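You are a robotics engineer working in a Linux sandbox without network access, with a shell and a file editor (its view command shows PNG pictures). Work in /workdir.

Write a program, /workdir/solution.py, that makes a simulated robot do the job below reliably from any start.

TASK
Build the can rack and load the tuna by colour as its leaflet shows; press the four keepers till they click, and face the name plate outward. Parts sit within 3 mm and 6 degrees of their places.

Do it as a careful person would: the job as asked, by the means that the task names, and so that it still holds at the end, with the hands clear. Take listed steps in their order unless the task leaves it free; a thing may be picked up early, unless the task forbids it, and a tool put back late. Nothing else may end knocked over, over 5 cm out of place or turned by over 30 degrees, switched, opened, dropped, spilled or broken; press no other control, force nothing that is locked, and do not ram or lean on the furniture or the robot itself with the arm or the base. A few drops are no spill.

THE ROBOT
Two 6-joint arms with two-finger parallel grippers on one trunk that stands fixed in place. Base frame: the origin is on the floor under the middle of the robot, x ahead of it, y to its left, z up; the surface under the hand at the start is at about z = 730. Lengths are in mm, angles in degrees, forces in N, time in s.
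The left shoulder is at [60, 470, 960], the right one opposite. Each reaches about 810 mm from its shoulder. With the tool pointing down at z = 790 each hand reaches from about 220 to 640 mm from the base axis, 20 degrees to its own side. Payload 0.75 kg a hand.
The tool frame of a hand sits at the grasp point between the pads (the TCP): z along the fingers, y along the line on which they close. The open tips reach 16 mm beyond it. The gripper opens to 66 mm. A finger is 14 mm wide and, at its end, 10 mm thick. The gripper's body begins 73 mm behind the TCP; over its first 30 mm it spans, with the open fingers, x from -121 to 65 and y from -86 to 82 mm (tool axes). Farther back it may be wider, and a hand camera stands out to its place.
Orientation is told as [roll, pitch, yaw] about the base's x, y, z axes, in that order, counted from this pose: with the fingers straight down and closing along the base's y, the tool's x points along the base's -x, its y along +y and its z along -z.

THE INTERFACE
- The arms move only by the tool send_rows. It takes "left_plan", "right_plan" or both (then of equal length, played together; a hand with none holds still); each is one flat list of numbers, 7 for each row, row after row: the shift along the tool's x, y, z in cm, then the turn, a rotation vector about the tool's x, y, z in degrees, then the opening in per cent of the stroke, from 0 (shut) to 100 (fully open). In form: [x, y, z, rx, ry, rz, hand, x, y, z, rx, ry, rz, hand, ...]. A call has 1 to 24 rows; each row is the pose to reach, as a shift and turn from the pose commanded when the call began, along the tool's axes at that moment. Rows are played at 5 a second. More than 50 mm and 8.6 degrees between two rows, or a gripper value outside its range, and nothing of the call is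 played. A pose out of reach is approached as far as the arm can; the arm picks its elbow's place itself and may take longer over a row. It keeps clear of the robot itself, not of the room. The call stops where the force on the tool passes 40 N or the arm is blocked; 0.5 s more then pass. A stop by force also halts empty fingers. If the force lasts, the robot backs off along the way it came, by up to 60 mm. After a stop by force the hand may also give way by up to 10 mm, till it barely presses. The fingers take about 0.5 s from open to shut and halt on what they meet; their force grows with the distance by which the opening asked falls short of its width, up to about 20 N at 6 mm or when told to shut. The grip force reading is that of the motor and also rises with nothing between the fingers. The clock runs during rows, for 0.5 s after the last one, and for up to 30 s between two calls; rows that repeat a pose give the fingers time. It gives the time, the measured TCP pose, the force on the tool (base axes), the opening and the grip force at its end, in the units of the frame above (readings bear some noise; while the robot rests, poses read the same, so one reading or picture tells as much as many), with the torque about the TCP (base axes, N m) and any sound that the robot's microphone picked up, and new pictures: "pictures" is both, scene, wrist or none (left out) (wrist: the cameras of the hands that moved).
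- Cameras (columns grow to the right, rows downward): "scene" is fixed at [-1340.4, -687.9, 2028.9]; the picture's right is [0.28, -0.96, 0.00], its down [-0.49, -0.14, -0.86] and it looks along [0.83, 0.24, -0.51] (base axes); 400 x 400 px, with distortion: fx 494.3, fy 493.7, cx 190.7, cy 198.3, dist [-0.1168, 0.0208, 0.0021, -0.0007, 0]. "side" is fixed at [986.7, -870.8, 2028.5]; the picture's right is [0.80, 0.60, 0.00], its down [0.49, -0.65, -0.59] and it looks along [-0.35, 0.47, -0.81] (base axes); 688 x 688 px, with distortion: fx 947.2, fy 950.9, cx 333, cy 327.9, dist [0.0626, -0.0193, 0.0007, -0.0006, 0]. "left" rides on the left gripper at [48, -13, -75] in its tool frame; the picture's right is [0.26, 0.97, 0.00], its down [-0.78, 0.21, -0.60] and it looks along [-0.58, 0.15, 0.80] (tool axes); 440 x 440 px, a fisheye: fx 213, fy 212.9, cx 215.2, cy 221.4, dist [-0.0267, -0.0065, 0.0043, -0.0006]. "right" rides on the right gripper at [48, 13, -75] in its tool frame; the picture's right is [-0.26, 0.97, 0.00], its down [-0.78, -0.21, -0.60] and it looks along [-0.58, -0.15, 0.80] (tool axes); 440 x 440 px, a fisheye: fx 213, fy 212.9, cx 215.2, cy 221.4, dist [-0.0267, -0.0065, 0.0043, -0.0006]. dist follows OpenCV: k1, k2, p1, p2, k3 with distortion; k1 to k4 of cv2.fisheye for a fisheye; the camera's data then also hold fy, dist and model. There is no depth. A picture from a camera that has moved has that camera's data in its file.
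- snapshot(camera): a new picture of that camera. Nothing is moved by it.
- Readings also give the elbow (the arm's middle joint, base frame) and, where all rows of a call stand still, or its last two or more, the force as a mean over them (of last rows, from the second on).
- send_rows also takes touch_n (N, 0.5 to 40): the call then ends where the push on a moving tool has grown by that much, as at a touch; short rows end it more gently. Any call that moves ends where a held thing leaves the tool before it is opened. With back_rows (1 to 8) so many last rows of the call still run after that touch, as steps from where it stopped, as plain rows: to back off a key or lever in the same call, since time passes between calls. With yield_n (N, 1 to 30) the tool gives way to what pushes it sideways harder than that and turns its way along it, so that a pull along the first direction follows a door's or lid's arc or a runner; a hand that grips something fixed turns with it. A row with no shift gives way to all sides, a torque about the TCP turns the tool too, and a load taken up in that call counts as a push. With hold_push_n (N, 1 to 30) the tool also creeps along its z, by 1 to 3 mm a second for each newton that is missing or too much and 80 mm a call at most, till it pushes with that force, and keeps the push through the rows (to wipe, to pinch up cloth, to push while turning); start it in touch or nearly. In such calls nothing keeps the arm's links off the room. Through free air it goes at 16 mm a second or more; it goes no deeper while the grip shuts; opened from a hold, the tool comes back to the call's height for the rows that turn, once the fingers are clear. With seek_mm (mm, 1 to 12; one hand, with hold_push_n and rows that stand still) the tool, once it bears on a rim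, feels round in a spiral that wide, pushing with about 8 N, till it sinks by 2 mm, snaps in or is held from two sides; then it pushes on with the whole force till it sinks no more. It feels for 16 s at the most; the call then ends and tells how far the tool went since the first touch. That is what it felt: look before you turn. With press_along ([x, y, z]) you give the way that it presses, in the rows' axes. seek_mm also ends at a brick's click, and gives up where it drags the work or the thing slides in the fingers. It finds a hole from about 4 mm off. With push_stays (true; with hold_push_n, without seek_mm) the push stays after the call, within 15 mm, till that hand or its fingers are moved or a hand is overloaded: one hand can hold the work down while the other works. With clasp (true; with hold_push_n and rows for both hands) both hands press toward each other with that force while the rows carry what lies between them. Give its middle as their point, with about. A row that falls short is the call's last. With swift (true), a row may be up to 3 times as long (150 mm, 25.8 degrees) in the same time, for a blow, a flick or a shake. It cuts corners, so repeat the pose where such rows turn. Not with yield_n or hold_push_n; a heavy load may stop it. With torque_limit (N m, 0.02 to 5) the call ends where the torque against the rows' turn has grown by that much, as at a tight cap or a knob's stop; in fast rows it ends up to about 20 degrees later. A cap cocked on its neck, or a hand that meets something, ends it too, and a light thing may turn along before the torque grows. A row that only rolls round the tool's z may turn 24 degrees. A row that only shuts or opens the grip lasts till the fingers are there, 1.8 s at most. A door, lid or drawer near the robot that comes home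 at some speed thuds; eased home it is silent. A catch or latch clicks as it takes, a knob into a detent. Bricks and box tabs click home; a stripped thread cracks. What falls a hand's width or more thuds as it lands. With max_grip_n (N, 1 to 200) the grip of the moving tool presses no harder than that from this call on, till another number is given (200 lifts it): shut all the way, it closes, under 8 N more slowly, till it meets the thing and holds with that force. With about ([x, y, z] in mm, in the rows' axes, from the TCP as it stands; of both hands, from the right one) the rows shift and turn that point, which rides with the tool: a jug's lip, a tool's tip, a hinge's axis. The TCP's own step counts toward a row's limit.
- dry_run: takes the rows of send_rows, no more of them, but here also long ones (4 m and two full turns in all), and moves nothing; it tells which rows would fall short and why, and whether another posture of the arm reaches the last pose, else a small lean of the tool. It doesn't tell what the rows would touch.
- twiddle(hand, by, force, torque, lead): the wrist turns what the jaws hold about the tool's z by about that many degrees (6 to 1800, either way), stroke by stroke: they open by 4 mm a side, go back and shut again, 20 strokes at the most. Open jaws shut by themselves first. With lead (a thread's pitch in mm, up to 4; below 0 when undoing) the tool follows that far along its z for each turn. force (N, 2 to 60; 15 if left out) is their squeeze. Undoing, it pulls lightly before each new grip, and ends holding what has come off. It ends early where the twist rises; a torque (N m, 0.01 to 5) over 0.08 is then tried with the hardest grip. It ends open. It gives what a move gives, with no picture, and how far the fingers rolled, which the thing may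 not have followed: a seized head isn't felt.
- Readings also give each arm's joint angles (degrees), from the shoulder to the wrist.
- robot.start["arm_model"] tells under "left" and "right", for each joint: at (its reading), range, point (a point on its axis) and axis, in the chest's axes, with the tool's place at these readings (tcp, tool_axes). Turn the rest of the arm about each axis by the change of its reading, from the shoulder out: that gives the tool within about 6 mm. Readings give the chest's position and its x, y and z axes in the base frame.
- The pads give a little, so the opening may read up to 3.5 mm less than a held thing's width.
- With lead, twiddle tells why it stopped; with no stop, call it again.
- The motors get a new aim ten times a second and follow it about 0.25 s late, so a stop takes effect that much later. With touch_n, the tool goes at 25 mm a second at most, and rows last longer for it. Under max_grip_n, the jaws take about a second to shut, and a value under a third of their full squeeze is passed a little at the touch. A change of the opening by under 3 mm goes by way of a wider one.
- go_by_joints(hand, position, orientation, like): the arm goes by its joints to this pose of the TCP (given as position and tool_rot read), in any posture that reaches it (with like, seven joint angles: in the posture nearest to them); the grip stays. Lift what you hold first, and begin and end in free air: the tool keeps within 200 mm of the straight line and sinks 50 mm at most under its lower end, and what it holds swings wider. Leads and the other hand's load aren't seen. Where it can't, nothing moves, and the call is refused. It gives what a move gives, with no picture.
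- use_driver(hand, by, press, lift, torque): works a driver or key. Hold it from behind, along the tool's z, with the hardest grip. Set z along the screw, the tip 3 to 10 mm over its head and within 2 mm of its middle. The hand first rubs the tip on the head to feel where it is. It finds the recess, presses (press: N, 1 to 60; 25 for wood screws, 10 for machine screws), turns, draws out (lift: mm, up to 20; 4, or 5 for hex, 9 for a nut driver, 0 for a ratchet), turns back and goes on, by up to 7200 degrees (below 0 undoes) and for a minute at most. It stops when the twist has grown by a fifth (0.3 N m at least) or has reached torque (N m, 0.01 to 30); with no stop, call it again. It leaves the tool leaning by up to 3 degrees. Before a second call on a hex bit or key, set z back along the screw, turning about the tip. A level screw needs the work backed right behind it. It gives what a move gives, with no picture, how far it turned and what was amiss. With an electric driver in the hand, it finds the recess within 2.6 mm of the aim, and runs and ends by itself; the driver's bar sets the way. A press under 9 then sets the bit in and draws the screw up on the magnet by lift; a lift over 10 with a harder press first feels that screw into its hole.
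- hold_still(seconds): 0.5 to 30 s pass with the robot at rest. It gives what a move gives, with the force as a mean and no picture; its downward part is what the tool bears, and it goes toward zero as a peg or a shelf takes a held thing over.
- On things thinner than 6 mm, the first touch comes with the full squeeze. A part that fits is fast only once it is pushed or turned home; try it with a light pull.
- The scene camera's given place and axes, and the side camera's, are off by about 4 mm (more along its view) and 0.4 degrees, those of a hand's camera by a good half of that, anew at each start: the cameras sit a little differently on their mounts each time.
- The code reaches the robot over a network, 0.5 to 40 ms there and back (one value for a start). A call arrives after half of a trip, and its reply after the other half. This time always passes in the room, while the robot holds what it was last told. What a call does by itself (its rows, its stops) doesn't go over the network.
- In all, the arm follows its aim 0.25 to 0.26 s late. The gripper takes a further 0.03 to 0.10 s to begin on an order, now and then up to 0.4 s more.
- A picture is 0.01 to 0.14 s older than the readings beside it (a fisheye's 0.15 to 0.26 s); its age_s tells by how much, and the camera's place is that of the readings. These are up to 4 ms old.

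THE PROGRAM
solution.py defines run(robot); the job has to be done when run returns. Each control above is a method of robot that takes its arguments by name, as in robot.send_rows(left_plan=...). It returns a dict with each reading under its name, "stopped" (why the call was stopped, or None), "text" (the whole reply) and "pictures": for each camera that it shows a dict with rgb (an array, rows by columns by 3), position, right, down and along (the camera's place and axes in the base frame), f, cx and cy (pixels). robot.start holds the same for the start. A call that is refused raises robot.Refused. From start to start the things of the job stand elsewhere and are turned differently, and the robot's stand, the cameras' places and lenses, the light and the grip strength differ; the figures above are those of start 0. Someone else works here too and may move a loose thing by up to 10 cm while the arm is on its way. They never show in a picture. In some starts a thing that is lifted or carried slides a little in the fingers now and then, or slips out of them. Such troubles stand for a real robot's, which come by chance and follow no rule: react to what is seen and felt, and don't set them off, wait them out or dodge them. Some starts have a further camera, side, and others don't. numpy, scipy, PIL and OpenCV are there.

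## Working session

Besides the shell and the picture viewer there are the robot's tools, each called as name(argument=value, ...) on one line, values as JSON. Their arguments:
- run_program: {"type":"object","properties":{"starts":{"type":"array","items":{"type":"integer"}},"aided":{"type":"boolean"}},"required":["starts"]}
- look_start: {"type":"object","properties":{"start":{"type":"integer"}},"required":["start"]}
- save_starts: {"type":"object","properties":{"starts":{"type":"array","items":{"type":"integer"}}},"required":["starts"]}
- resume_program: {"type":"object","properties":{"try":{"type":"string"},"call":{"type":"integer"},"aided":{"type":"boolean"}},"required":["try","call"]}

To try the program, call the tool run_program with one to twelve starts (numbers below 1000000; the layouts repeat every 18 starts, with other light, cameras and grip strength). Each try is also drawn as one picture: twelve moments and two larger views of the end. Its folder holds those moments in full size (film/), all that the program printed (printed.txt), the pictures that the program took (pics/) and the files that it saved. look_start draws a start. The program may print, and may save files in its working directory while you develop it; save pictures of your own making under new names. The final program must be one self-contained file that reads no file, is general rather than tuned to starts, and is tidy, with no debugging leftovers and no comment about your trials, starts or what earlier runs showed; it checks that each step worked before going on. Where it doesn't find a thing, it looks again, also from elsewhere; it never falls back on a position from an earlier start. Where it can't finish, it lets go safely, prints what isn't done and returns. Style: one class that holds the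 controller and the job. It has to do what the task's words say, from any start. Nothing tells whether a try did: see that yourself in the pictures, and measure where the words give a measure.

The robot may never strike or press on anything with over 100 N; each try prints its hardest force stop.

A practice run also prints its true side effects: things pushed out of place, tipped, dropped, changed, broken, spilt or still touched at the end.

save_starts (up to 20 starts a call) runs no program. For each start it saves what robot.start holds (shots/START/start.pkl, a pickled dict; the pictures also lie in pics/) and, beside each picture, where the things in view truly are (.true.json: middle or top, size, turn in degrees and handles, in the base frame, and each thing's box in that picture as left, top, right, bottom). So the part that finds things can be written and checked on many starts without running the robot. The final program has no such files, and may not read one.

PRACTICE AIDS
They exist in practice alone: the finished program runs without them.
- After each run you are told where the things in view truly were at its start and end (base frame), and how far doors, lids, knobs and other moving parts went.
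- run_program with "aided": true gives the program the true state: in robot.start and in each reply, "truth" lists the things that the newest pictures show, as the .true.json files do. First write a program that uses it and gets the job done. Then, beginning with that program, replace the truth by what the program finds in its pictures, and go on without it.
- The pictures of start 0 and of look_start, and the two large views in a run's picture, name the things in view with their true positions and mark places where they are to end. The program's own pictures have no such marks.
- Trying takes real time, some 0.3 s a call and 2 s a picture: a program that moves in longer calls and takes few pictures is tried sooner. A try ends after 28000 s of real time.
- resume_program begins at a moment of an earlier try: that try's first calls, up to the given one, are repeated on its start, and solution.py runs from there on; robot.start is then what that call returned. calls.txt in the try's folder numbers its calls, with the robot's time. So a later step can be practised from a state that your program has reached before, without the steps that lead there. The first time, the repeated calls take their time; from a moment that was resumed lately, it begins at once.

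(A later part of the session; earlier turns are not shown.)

```bash
cd /workdir; ls; ls src dev; wc -l src/*
```

```text
dev
old
pics
runs
shots
solution.py
src
start0
v
dev:
b1.py
b2.py
base.py
build.py
calib.py
cam.py
e7.py
e8.py
e9.py
ed.py
ex.py
f1.py
f2.py
f3.py
f4.py
g1.py
h1.py
h2.py
hid2.pkl
hidden.pkl
jv.py
k1.py
k2.py
kin.py
lag.py
lag2.py
lag3.py
lg.py
lib.py
m1.py
m2.py
mock.py
mont.py
mounts.pkl
ob.py
p1.py
p2.py
parts0.py
poses.pkl
poses2.pkl
rec.py
rect.py
s1.py
s2.py
s3.py
s4.py
s5.py
s6.py
st.py
t.py
t1.py
t2.py
t3.py
t4.py
tools.py
vis0.py
vo.py
world.py

src:
a_geom.py
b_shapes.py
c_view.py
d_arm.py
e_hand.py
f_parts.py
j1_belief.py
j2_drive.py
j3_find.py
j4_plan.py
j5_skills.py
j6_job.py
   89 src/a_geom.py
  120 src/b_shapes.py
  311 src/c_view.py
   93 src/d_arm.py
   71 src/e_hand.py
  219 src/f_parts.py
  168 src/j1_belief.py
  133 src/j2_drive.py
  170 src/j3_find.py
   95 src/j4_plan.py
  133 src/j5_skills.py
   59 src/j6_job.py
 1661 total
```

```bash
cd /workdir; cat src/a_geom.py src/b_shapes.py src/c_view.py
```

```text
import functools
import itertools
import math
from types import SimpleNamespace as Record

import cv2
import numpy as np
from scipy.spatial import ConvexHull
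from scipy.spatial.distance import cdist
from scipy.spatial.transform import Rotation

X, Y, Z = np.eye(3)
DOWN = np.diag([-1.0, 1.0, -1.0])
TABLE = 730.0


# ---------------------------------------------------------------- poses (4 x 4; mm and degrees)

def unit(v):
    v = np.asarray(v, float)
    return v / (np.linalg.norm(v, axis=-1, keepdims=True) + 1e-12)


def turn(vector):
    """The rotation matrix of a rotation vector in degrees."""
    return cv2.Rodrigues(np.radians(np.asarray(vector, float)))[0]


def turn_vector(matrix):
    return Rotation.from_matrix(matrix[:3, :3]).as_rotvec(degrees=True)


def pose(place=(0, 0, 0), axes=None, yaw=0.0):
    m = np.eye(4)
    m[:3, :3] = turn(Z * yaw) if axes is None else axes
    m[:3, 3] = place
    return m


def turns(vectors):
    """An array of poses, each of which only turns by its rotation vector."""
    m = np.tile(np.eye(4), (*vectors.shape[:-1], 1, 1))
    m[..., :3, :3] = Rotation.from_rotvec(vectors.reshape(-1, 3), degrees=True).as_matrix().reshape(*vectors.shape, 3)
    return m


def inv(m):
    return pose(-m[:3, :3].T @ m[:3, 3], m[:3, :3].T)


def apply(m, points):
    return np.asarray(points, float) @ m[:3, :3].T + m[:3, 3]


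def shifted(m, by):
    return pose(m[:3, 3] + by, m[:3, :3])


def nudged(m, step):
    """m shifted by step[:3] and turned about its own origin by step[3:], both in the outer axes."""
    return pose(m[:3, 3] + step[:3], turn(step[3:]) @ m[:3, :3])


def gap(a, b):
    """The step that takes b to a."""
    return np.r_[a[:3, 3] - b[:3, 3], turn_vector(a[:3, :3] @ b[:3, :3].T)]


def between(a, b, shift, angle):
    """Poses from after a up to b, at most so far apart."""
    step = gap(b, a)
    count = int(max(np.linalg.norm(step[:3]) / shift, np.linalg.norm(step[3:]) / angle)) + 1
    return [nudged(a, step * k / count) for k in range(1, count)] + [b]


def yaw_of(m):
    return np.degrees(np.arctan2(m[1, 0] - m[0, 1], m[0, 0] + m[1, 1]))


def wrap(angle):
    return (angle + 180.0) % 360.0 - 180.0


def spread(frame, shift, angle, about):
    """Columns of one-sigma steps of a body at `about` that shifts and turns along the axes of `frame`."""
    axes = frame[:3, :3]
    turns = axes * np.broadcast_to(angle, 3)
    lever = np.cross(np.radians(turns.T), about - frame[:3, 3]).T
    return np.block([[axes * np.broadcast_to(shift, 3), lever], [np.zeros((3, 3)), turns]])


# ---------------------------------------------------------------- shapes

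def new_shape(look):
    """Convex solids, which hide and collide, and the edges that a camera can find on them.

    `look` names the picture channel in which the thing is brighter than its surroundings.
    An edge is a row of point, span, the normals of its two faces and the way to its bright side, if known.
    """
    return Record(look=look, planes=np.zeros((0, 10, 4)), corners=np.zeros((0, 3)),
                  edges=np.zeros((0, 5, 3)), tubes=[], middle=None, radius=0.0)


def add_solid(shape, corners):
    planes = np.unique(ConvexHull(corners).equations.round(4), axis=0)
    shape.planes = np.concatenate([shape.planes, [np.resize(planes, (10, 4))]])
    shape.corners = np.concatenate([shape.corners, corners])
    shape.middle = (shape.corners.min(axis=0) + shape.corners.max(axis=0)) / 2
    shape.radius = np.linalg.norm(shape.corners - shape.middle, axis=1).max()
    return shape


def add_block(shape, low, high):
    return add_solid(shape, list(itertools.product(*zip(low, high))))


def add_drum(shape, y0, y1, radius):
    ring = [(np.cos(a), np.sin(a)) for a in np.radians(np.arange(0, 360, 45))]
    add_solid(shape, [(1.04 * radius * x, y, 1.04 * radius * z) for x, z in ring for y in (y0, y1)])


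def add_line(shape, a, b, face, other, bright=(0, 0, 0), pitch=2.0):
    a, b = np.array(a, float), np.array(b, float)
    n = max(1, round(np.linalg.norm(b - a) / pitch))
    rows = [[a + (b - a) * (i + 0.5) / n, (b - a) / n, face, other, bright] for i in range(n)]
    shape.edges = np.concatenate([shape.edges, rows])


def add_box(shape, low, high):
    add_block(shape, low, high)
    ends = np.array([low, high], float)
    for k, u, v in itertools.product(range(3), (0, 1), (0, 1)):
        i, j = (k + 1) % 3, (k + 2) % 3
        a = ends[0].copy()
        a[i], a[j] = ends[u, i], ends[v, j]
        b = a.copy()
        b[k] = high[k]
        add_line(shape, a, b, np.eye(3)[i] * (2 * u - 1), np.eye(3)[j] * (2 * v - 1))


def add_outline(shape, x0, x1, y0, y1, sign, pitch=3.0):
    """The rim of a bright level face at z = 0 (sign 1), or of a dark recess in it (sign -1)."""
    for a, b, out in (((x0, y0), (x0, y1), -X), ((x1, y0), (x1, y1), X),
                      ((x0, y0), (x1, y0), -Y), ((x0, y1), (x1, y1), Y)):
        add_line(shape, (*a, 0), (*b, 0), Z, sign * out, -sign * out, pitch)


def add_circle(shape, centre, axis, radius, count, kind):
    u = unit(np.cross(axis, X))
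    for angle in np.arange(count) * 2 * np.pi / count:
        out = u * np.cos(angle) + np.cross(axis, u) * np.sin(angle)
        faces = {'rim': (axis, out, 0 * X), 'hole': (axis, axis, out), 'band': (out, out, -axis)}[kind]
        row = [centre + radius * out, np.cross(axis, out) * 2 * np.pi * radius / count, *faces]
        shape.edges = np.concatenate([shape.edges, [row]])


def add_tube(shape, y0, y1, radius, count):
    """A cylinder's flank along y, which shows as two outlines."""
    shape.tubes += [(y0 + (y1 - y0) * (i + 0.5) / count, (y1 - y0) / count, radius) for i in range(count)]


def edges_from(shape, eye):
    """The shape's edges, with the outlines of its tubes for an eye at this place."""
    rows, away = [shape.edges], np.hypot(eye[0], eye[2])
    to_eye = eye * (1, 0, 1) / away
    across = np.array([to_eye[2], 0, -to_eye[0]])
    for y, span, radius in shape.tubes:
        c = min(radius / away, 1)
        for side in (-1, 1):
            out = c * to_eye + side * np.sqrt(1 - c * c) * across
            rows.append([[y * Y + radius * out, span * Y, to_eye, -to_eye, -out]])
    return np.concatenate(rows)


def hidden(points, things):
    """Which points lie behind one of the things, each a (shape, pose), as seen from the origin."""
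    out, length = np.zeros(len(points), bool), np.linalg.norm(points, axis=1)
    for shape, at in things:
        middle = apply(at, shape.middle)
        along = np.clip(points @ middle / length, 0, length)
        near = middle @ middle - 2 * along * (points @ middle) / length + along ** 2 < shape.radius ** 2
        if near.any():
            normals = shape.planes[..., :3] @ at[:3, :3].T
            height = (shape.planes[..., 3] - normals @ at[:3, 3] + 0.25)[..., None]
            slope = normals @ points[near].T
            t = -height / np.where(np.abs(slope) < 1e-9, 1e-9, slope)
            enter, leave = np.where(slope < 0, t, 0).max(axis=1), np.where(slope < 0, 1, t).min(axis=1)
            out[near] |= ((enter < leave) & (enter < 1 - 0.5 / length[near])).any(axis=0)
    return out


def room(balls, things, enough=30.0):
    """The least gap between the balls (rows of x, y, z, radius) and the things, up to `enough`."""
    for shape, at in things:
        local = (balls[:, :3] - at[:3, 3]) @ at[:3, :3]
        near = ((local - shape.middle) ** 2).sum(axis=1) < (shape.radius + enough + balls[:, 3]) ** 2
        if near.any():
            heights = shape.planes[..., :3] @ local[near].T + shape.planes[..., 3:]
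            enough = min(enough, (heights.max(axis=1) - balls[near, 3]).min())
    return enough


def moved(at, balls):
    return np.column_stack([apply(at, balls[:, :3]), balls[:, 3]])


def apart(balls, others):
    """The least gap between two sets of balls."""
    return (cdist(balls[:, :3], others[:, :3]) - balls[:, 3:] - others[:, 3]).min()


# ---------------------------------------------------------------- finding shapes in a picture

BINS = 12
HUES = {'red': (355, 0.38), 'yellow': (56, 0.38), 'green': (130, 0.38), 'blue': (218, 0.22)}  # with the least saturation
MAT_RGB = np.float32([115, 120, 88])  # pictures are balanced to this


def new_view(picture):
    """One picture of a hand's fisheye camera. Poses that go with it are in the camera's frame."""
    rgb = picture['rgb'].astype(np.float32)
    focal, centre = np.array([picture['f'], picture['fy']]), np.array([picture['cx'], picture['cy']])
    rows, cols = np.indices(rgb.shape[:2])
    free = np.hypot(cols - centre[0], rows - centre[1]) < focal[0]
    free[[0, 1, 2, -3, -2, -1]] = free[:, [0, 1, 2, -3, -2, -1]] = False
    return Record(rgb=rgb, focal=focal, centre=centre, dist=picture['dist'], free=free, kept={})


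def lens(view, angle):
    square, (k1, k2, k3, k4) = angle * angle, view.dist
    return 1 + square * (k1 + square * (k2 + square * (k3 + square * k4)))


def project(view, points):
    r = np.hypot(points[..., 0], points[..., 1]) + 1e-9
    angle = np.minimum(np.arctan2(r, points[..., 2]), 1.6)
    return view.centre + view.focal * points[..., :2] * (angle * lens(view, angle) / r)[..., None]


def rays(view, pixels):
    xy = (np.asarray(pixels, float) - view.centre) / view.focal
    angle = r = np.linalg.norm(xy, axis=-1, keepdims=True) + 1e-9
    for _ in range(6):
        angle = r / lens(view, angle)
    return np.concatenate([np.sin(angle) * xy / r, np.cos(angle)], axis=-1)


def sample(image, pixels):
    p = pixels.astype(np.float32)
    return cv2.remap(image, p[..., 0], p[..., 1], cv2.INTER_LINEAR, borderMode=cv2.BORDER_REPLICATE)


def cells(view, pixels):
    """The rows and columns nearest to the pixels."""
    return tuple(np.clip((pixels[..., 1 - k] + 0.5).astype(int), 0, view.free.shape[k] - 1) for k in (0, 1))


def channel(view, look):
    """Per pixel: the channel's gradient (x, y), the gradient that counts as a clear edge, and its value."""
    if look not in view.kept:
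        rgb = cv2.GaussianBlur(view.rgb, (0, 0), 0.6)
        top, low = rgb.max(axis=2), rgb.min(axis=2)
        value = {'red': rgb[..., 0], 'white': rgb[..., 2], 'black': -top, 'dark': -top - 260 * (top - low) / (top + 40),
                 'colour': top - low, 'green': rgb @ np.float32([-1, 1.5, -0.5])}[look]
        gx, gy = (cv2.Scharr(value, cv2.CV_32F, *d) / 32 for d in ((1, 0), (0, 1)))
        clear = 1.0 + 0.03 * cv2.GaussianBlur(top if look in ('colour', 'green') else np.abs(value), (0, 0), 2)
        view.kept[look] = np.dstack([gx, gy, clear, value])
    return view.kept[look]


def painted(view, look, pixels):
    """Which of the pixels have a colour that a thing of this look may have."""
    rgb = view.rgb[cells(view, pixels)] / MAT_RGB[1]
    level, chroma = rgb.max(axis=-1), np.ptp(rgb, axis=-1)
    pale, grey = chroma < 0.25 * level + 0.017, chroma < 0.15 * level + 0.035
    return {'white': pale & (level > 0.93), 'dark': grey & (level < 1.08), 'black': level < 0.83}.get(look, ~pale)


def label_colour(view, kind, at, others):
    """The colour of the kind's label where it faces the camera, if that is one it may show to that side."""
    points, normals = apply(at, kind.label[:, 0]), kind.label[:, 1] @ at[:3, :3].T
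    rows, cols = cells(view, project(view, points))
    shown = ((normals * unit(points)).sum(axis=1) < -0.2) & view.free[rows, cols] & ~hidden(points, others)
    if shown.sum() < 12:
        return None
    hue, tint, level = cv2.cvtColor(view.rgb[None, rows[shown], cols[shown]], cv2.COLOR_RGB2HSV)[0].T
    votes = {name: np.mean((np.abs(wrap(hue - middle)) < 20) & (tint > least)) for name, (middle, least) in HUES.items()}
    votes['white'] = np.mean((tint < 0.2) & (level > 0.9 * MAT_RGB[1])) - 0.5
    name = max(kind.colours, key=votes.get)
    return name if votes[name] > 0.3 and kind.colours[name] @ inv(at)[:3, 3] >= 0 else None


def edge_maps(view, look, blur):
    """For each gradient direction, how near (0 to 1) a clear edge of that direction is."""
    if (look, blur) not in view.kept:
        gx, gy, clear, _ = cv2.split(channel(view, look))
        size = np.hypot(gx, gy) + 1e-6
        strength = size ** 2 / (size ** 2 + (1.5 * clear) ** 2) * view.free
        disc = cv2.getStructuringElement(cv2.MORPH_ELLIPSE, (2 * (blur // 2) + 1,) * 2)
        maps = []
        for angle in np.arange(BINS) * 2 * np.pi / BINS:
            along = (gx * math.cos(angle) + gy * math.sin(angle)) / size
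            match = np.clip((along - 0.85) / 0.11, 0, 1) * strength
            maps.append(cv2.GaussianBlur(cv2.dilate(match, disc), (0, 0), 0.6 * blur))
        view.kept[look, blur] = np.array(maps)
    return view.kept[look, blur]


def visible(view, shape, at, others):
    """Point, span and bright side (zero if unknown) of the shape's edges that are in view."""
    eye = inv(at)[:3, 3]
    point, span, face, other, bright = edges_from(shape, eye).transpose(1, 0, 2)
    to_eye = unit(eye - point)
    a, b = (face * to_eye).sum(axis=1), (other * to_eye).sum(axis=1)
    outline = (a * b < 0) & ~bright.any(axis=1)
    bright = np.where(outline[:, None], -(face + other), bright)
    keep = np.where((face == other).all(axis=1), a > 0.25, np.maximum(a, b) > 0.03)
    keep &= bright.any(axis=1) | (np.minimum(a, b) > 0.15)
    points = apply(at, point)
    keep &= view.free[cells(view, project(view, points))]
    keep[keep] = ~hidden(points[keep], [(shape, at), *others])
    outline &= keep
    beyond, look = apply(at, point[outline] - bright[outline]), shape.look.replace('black', 'dark')
    alike = [thing for thing in others if thing[0].look.replace('black', 'dark') == look]
    plain = ~hidden(2 * beyond, [(shape, at), *alike])
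    if look == 'white':
        plain &= hidden(900 * unit(beyond), [thing for thing in others if thing[0].look in ('green', 'red', 'dark')])
    bright[outline] *= plain[:, None]
    return np.stack([point, span, bright], 1)[keep]


def linearise(view, rows, at):
    """Pixels, normals (to the bright side), weights and pixel shifts per step of the pose."""
    point, span, bright = (rows @ at[:3, :3].T).transpose(1, 0, 2)
    pixel = project(view, point + at[:3, 3])
    slope = np.stack([project(view, point + at[:3, 3] + 0.01 * d) - pixel for d in (X, Y, Z)], 2) * 100
    along = np.einsum('nij,nj->ni', slope, span)
    normal = unit(along[:, ::-1] * (1, -1))
    normal[np.einsum('ni,nij,nj->n', normal, slope, bright) < 0] *= -1
    weight = np.minimum(np.linalg.norm(along, axis=1) / 4, 1.5)
    return pixel, normal, weight, np.concatenate([slope, np.radians(np.cross(point[:, None], slope))], 2)


def offsets(view, look, pixel, normal, signed, reach):
    """How far along each normal the best edge lies, and how clear it is (0 to 1)."""
    steps = np.arange(-reach - 0.5, reach + 0.6, 0.5)
    line = pixel[:, None] + steps[:, None] * normal[:, None]
    side = normal[:, None, ::-1] * (1, -1)
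    field = sum(sample(channel(view, look), line + k * side) for k in (-1, 0, 1)) / 3
    rise = (field[..., :2] * normal[:, None]).sum(axis=2)
    rise = np.where(signed[:, None], rise, np.abs(rise))
    straight = rise > 0.8 * np.linalg.norm(field[..., :2], axis=2)
    power = np.maximum(rise, 0) / field[..., 2] * straight * view.free[cells(view, line)]
    peak = (rise[:, 1:-1] >= rise[:, :-2]) & (rise[:, 1:-1] > rise[:, 2:])
    merit = peak * np.sqrt(power[:, 1:-1]) * np.exp(-(steps[1:-1] / reach) ** 2)
    k, n = merit.argmax(axis=1) + 1, np.arange(len(pixel))
    before, top, after = rise[n, k - 1], rise[n, k], rise[n, k + 1]
    fine = np.clip(0.5 * (before - after) / np.minimum(before - 2 * top + after, -1e-6), -0.5, 0.5)
    return steps[k] + 0.5 * fine, np.clip(power[n, k] - 0.3, 0, 1) * (merit.max(axis=1) > 0)


def likely_poses(view, look, rows, at, root):
    """The best poses within the one-sigma steps `root` around `at`, by coarse-to-fine sampling of edge maps."""
    random = np.random.default_rng(0)
    pixel, normal, weight, jac = linearise(view, rows, at)
    pick = random.choice(len(rows), 128, p=weight / weight.sum())
    pixel, normal, jac, signed = pixel[pick], normal[pick], jac[pick] @ root, rows[pick, 2].any(axis=1)
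    power, basis = np.linalg.eigh(np.einsum('nij,nik->jk', jac, jac) / len(pick))
    size, jac = np.sqrt(np.maximum(power, 1e-9)), jac @ basis
    if size[-1] < 0.8:
        return [at]
    bins = np.round(np.arctan2(normal[:, 1], normal[:, 0]) * BINS / (2 * np.pi)).astype(int) % BINS
    best, width = np.zeros((1, 6)), np.full(6, 1.3)
    for blur in [b for b in (8, 4) if size[-1] > 1.2 * b] + [2, 2]:
        count = 3000 if len(best) == 1 else 1200
        tried = best[np.arange(count) % len(best)] + random.normal(size=(count, 6)) * width
        tried[:len(best)] = best
        r, c = cells(view, pixel + (tried @ jac.reshape(-1, 6).T).reshape(count, -1, 2))
        maps = edge_maps(view, look, blur)
        hit = maps[bins, r, c]
        hit[:, ~signed] = 0.5 * np.maximum(hit[:, ~signed], maps[bins[~signed] - BINS // 2, r[:, ~signed], c[:, ~signed]])
        ranked = tried[np.argsort(0.006 * (tried ** 2).sum(axis=1) - hit.mean(axis=1))[:400]]
        best = ranked[distinct(ranked * size, blur, 8)]
        width = np.minimum(0.6, 0.5 * blur / size)
    return [at] + [nudged(at, root @ basis @ step) for step in best[:3]]


def distinct(ranked, apart, count):
    """The indices of the first rows that lie so far apart from each other."""
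    left, chosen = np.ones(len(ranked), bool), []
    while left.any() and len(chosen) < count:
        chosen.append(left.argmax())
        left &= np.linalg.norm(ranked - ranked[chosen[-1]], axis=1) > apart
    return chosen


def refine(view, shape, at, prior, stiff, others):
    """The nearest fit: its pose, the `share` of the `seen` edge length (pixels) that matches, its covariance."""
    for number, reach in enumerate((4.0, 3.0, 2.0, 2.0)):
        if number % 2 == 0:
            rows = visible(view, shape, at, others)
            if len(rows) < 8:
                return Record(at=at, share=0.0, seen=0.0, merit=0.0)
        signed = rows[:, 2].any(axis=1)
        pixel, normal, weight, jac = linearise(view, rows, at)
        miss, clear = offsets(view, shape.look, pixel, normal, signed, reach)
        jac = np.einsum('ni,nij->nj', normal, jac)
        weight = weight * np.where(signed, 1, 0.3)
        step, pull = np.zeros(6), stiff @ gap(prior, at)
        for scale in (reach, 0.5 * reach, 0.3 * reach, 0.3 * reach):
            w = weight * clear / (1 + ((miss - jac @ step) / scale) ** 2) ** 2
            info = jac.T @ (w[:, None] * jac) + stiff
            step = np.linalg.solve(info, jac.T @ (w * miss) + pull)
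        at = nudged(at, step)
    matched, off = weight * clear * np.exp(-(miss - jac @ step) ** 4), gap(prior, at)
    share, longest = matched.sum() / weight.sum(), np.ptp(shape.corners, axis=0).argmax()
    along = (rows[:, 0, longest] - shape.middle[longest]) / np.ptp(shape.corners[:, longest])
    fifths = np.clip(5 * along + 2.5, 0, 4).astype(int)
    found, shown = (np.bincount(fifths, amounts, 5) for amounts in (matched, weight))
    inside = painted(view, shape.look, pixel + (3 if shape.look == 'dark' else 1.5) * normal)
    return Record(at=at, share=share, seen=4 * weight.sum(), cov=np.linalg.inv(info), merit=share - 0.003 * off @ stiff @ off,
                  weakest=((found + 0.2) / (shown + 0.2)).min(), whole=found.min() > 0.6,
                  paint=(weight * signed) @ inside / (weight @ signed + 1e-6))


def fit_shape(view, shape, at, cov, others=()):
    """Fit the shape, which is expected at `at` with this covariance, behind the `others`."""
    rows = visible(view, shape, at, others)
    starts = likely_poses(view, shape.look, rows, at, np.linalg.cholesky(cov)) if len(rows) >= 8 else [at]
    return max((refine(view, shape, start, at, np.linalg.inv(cov), others) for start in starts),
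               key=lambda fit: fit.merit)


def in_view(view, shape, at, others):
    """The share of the shape's corners that nothing hides."""
    corners = apply(at, shape.corners)
    return np.mean(view.free[cells(view, project(view, corners))] & ~hidden(corners, others))


def masked(view, things):
    """The view without the pixels that show one of the things."""
    rows, cols = (np.arange(2, size, 4) for size in view.free.shape)
    covered = hidden(800 * rays(view, np.dstack(np.meshgrid(cols, rows)).reshape(-1, 2)), things)
    covered = cv2.resize(covered.reshape(len(rows), -1).astype(np.uint8), view.free.shape[::-1])
    return Record(**{**vars(view), 'free': view.free & (covered == 0), 'kept': {}})


def sweep(view, shape, rest, camera, floor, count, tumbled):
    """Rough poses, best first, in which the shape may rest like this anywhere in the view; if tumbled, aslant on other things.

    Edge pixels are paired with level edges of the shape at random, and the best pairings are improved.
    A guess is a row of x and y (where it shows against the ground), yaw, two tilts and a lift.
    `floor` gives the height of the ground at places, and nan where no part is looked for.
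    """
    random, (eye, top) = np.random.default_rng(0), np.split(camera[:3, 3], [2])
    _, _, clear, value = cv2.split(channel(view, shape.look))
    value = cv2.GaussianBlur(value, (0, 0), 1.2)
    slope = np.dstack([cv2.Scharr(value, cv2.CV_32F, *d) / 32 for d in ((1, 0), (0, 1))])
    strong = view.free & (np.linalg.norm(slope, axis=2) > clear)
    pixels, normals = np.argwhere(strong)[:, ::-1], unit(slope[strong])
    sights = rays(view, np.stack([pixels, pixels + normals[:, ::-1] * (1, -1)], 1)) @ camera[:3, :3].T
    sights = sights[painted(view, shape.look, pixels + 1.5 * normals) & (sights[:, 0, 2] < -0.7)]
    sights = sights[..., :2] / -sights[..., 2:]
    sights = sights[np.isfinite(floor(eye + sights[:, 0] * (top - TABLE - 30)))] @ (1, 1j)
    if len(sights) == 0:
        return []

    def laid(guesses):
        ats, ground = turns(guesses[:, 2:3] * Z) @ turns(guesses[:, 3:] * (1, 1, 0)), floor(guesses)
        ats[:, 2, 3] = ground + np.abs(guesses[:, 5])
        ats[:, :2, 3] = eye + (guesses[:, :2] - eye) * ((top - ats[:, 2, 3]) / (top - ground))[:, None]
        return ats

    edges, inward = resting_edges(shape, rest, random)
    number = 40000 if tumbled else 5000
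    chosen, sights = random.choice(np.flatnonzero(inward), number), sights[random.integers(len(sights), size=number)]
    tilt = tumbled * random.normal(size=(number, 3)) * (13, 13, 0)
    lift = tumbled * random.exponential(20, number) - np.minimum(0, turns(tilt)[:, 2, :3] @ apply(rest, shape.corners).T).min(axis=1)
    point = np.einsum('nij,nj->ni', turns(tilt)[:, :3, :3], edges[chosen, 0])
    heading, depth = np.exp(1j * np.angle((sights[:, 1] - sights[:, 0]) * -1j / inward[chosen])), top - TABLE - 8
    place = (sights[:, 0] * (depth - lift - point[:, 2]) - (point @ (1, 1j, 0)) * heading) * depth / (depth - lift)
    tried = np.column_stack([eye + np.c_[place.real, place.imag], np.angle(heading, deg=True), tilt[:, :2], lift])
    image, swing = np.dstack([value, 5 * clear, view.free.astype(np.float32)]), 150 / shape.radius
    steps = np.array([2, 2, swing, *(tumbled * np.array([3, 3, 5]))])
    for width, keep in [(2.0, 150), (1.2, 100)] * tumbled + [(2.0, 60), (1.2, 40), (0.6, 25), (0.0, count)]:
        score = np.concatenate([contrast(view, image, edges[:96], camera, laid(tried[k:k + 5000])) for k in range(0, len(tried), 5000)])
        order = np.argsort(-score)[:1500]
        order = order[distinct(tried[order] * (1, 1, 0.3 / swing, 0.3, 0.3, 0.3), 8 if width else 14, keep)]
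        best = tried[order]
        tried = np.vstack([best, np.repeat(best, 30, axis=0) + random.normal(size=(30 * len(best), 6)) * width * steps])
    return list(laid(best)[score[order] > 0.3] @ rest)


def resting_edges(shape, rest, random):
    """The edges, shuffled, that show from above; and for the level ones, the way to their bright side as x + iy."""
    edges = shape.edges[random.permutation(len(shape.edges))] @ rest[:3, :3].T
    edges = edges[edges[:, 2:4, 2].max(axis=1) > -0.3]
    edges[:, 0] += rest[:3, 3]
    for top in (2, 3) if shape.look == 'white' else ():
        lit = (edges[:, top, 2] > 0.9) & (edges[:, 5 - top, 2] < 0.5)
        edges[lit, 2:] = np.stack([edges[lit, top], edges[lit, 5 - top], -edges[lit, 5 - top]], 1)
    _, span, face, other, bright = edges.transpose(1, 0, 2)
    inward = np.where(bright.any(axis=1)[:, None], bright - bright[:, 2:] * face, -face - other) @ (1, 1j, 0)
    return edges, inward * (np.abs(unit(span)[:, 2]) < 0.3) * (np.abs(inward) > 0.3)


def contrast(view, image, edges, camera, ats):
    """For each of the poses: how much brighter the picture is inside the edges than outside."""
    point, _, face, other, bright = edges.transpose(1, 0, 2)
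    eye = np.einsum('nji,nj->ni', ats[:, :3, :3], camera[:3, 3] - np.nan_to_num(ats[:, :3, 3]))
    a, b = (eye @ normal.T - (point * normal).sum(axis=1) for normal in (face, other))
    marked = bright.any(axis=1)
    facing = np.where(marked, a > 0, a * b < 0)
    inward = unit(np.where(marked[:, None], bright, -(face + other)))
    to_camera = (ats[:, :3, :3].transpose(0, 2, 1) @ camera[:3, :3]).astype(np.float32)
    inner, outer = (sample(image, project(view, (point + k * inward - eye[:, None]).astype(np.float32) @ to_camera))
                    for k in (1.6, -3.5))
    counted = facing * inner[..., 2] * outer[..., 2]
    score = (counted * np.tanh((inner[..., 0] - outer[..., 0]) / inner[..., 1])).sum(axis=1)
    return np.isfinite(ats[:, 2, 3]) * score / (np.maximum(counted.sum(axis=1), 0.6 * facing.sum(axis=1)) + 2)
```

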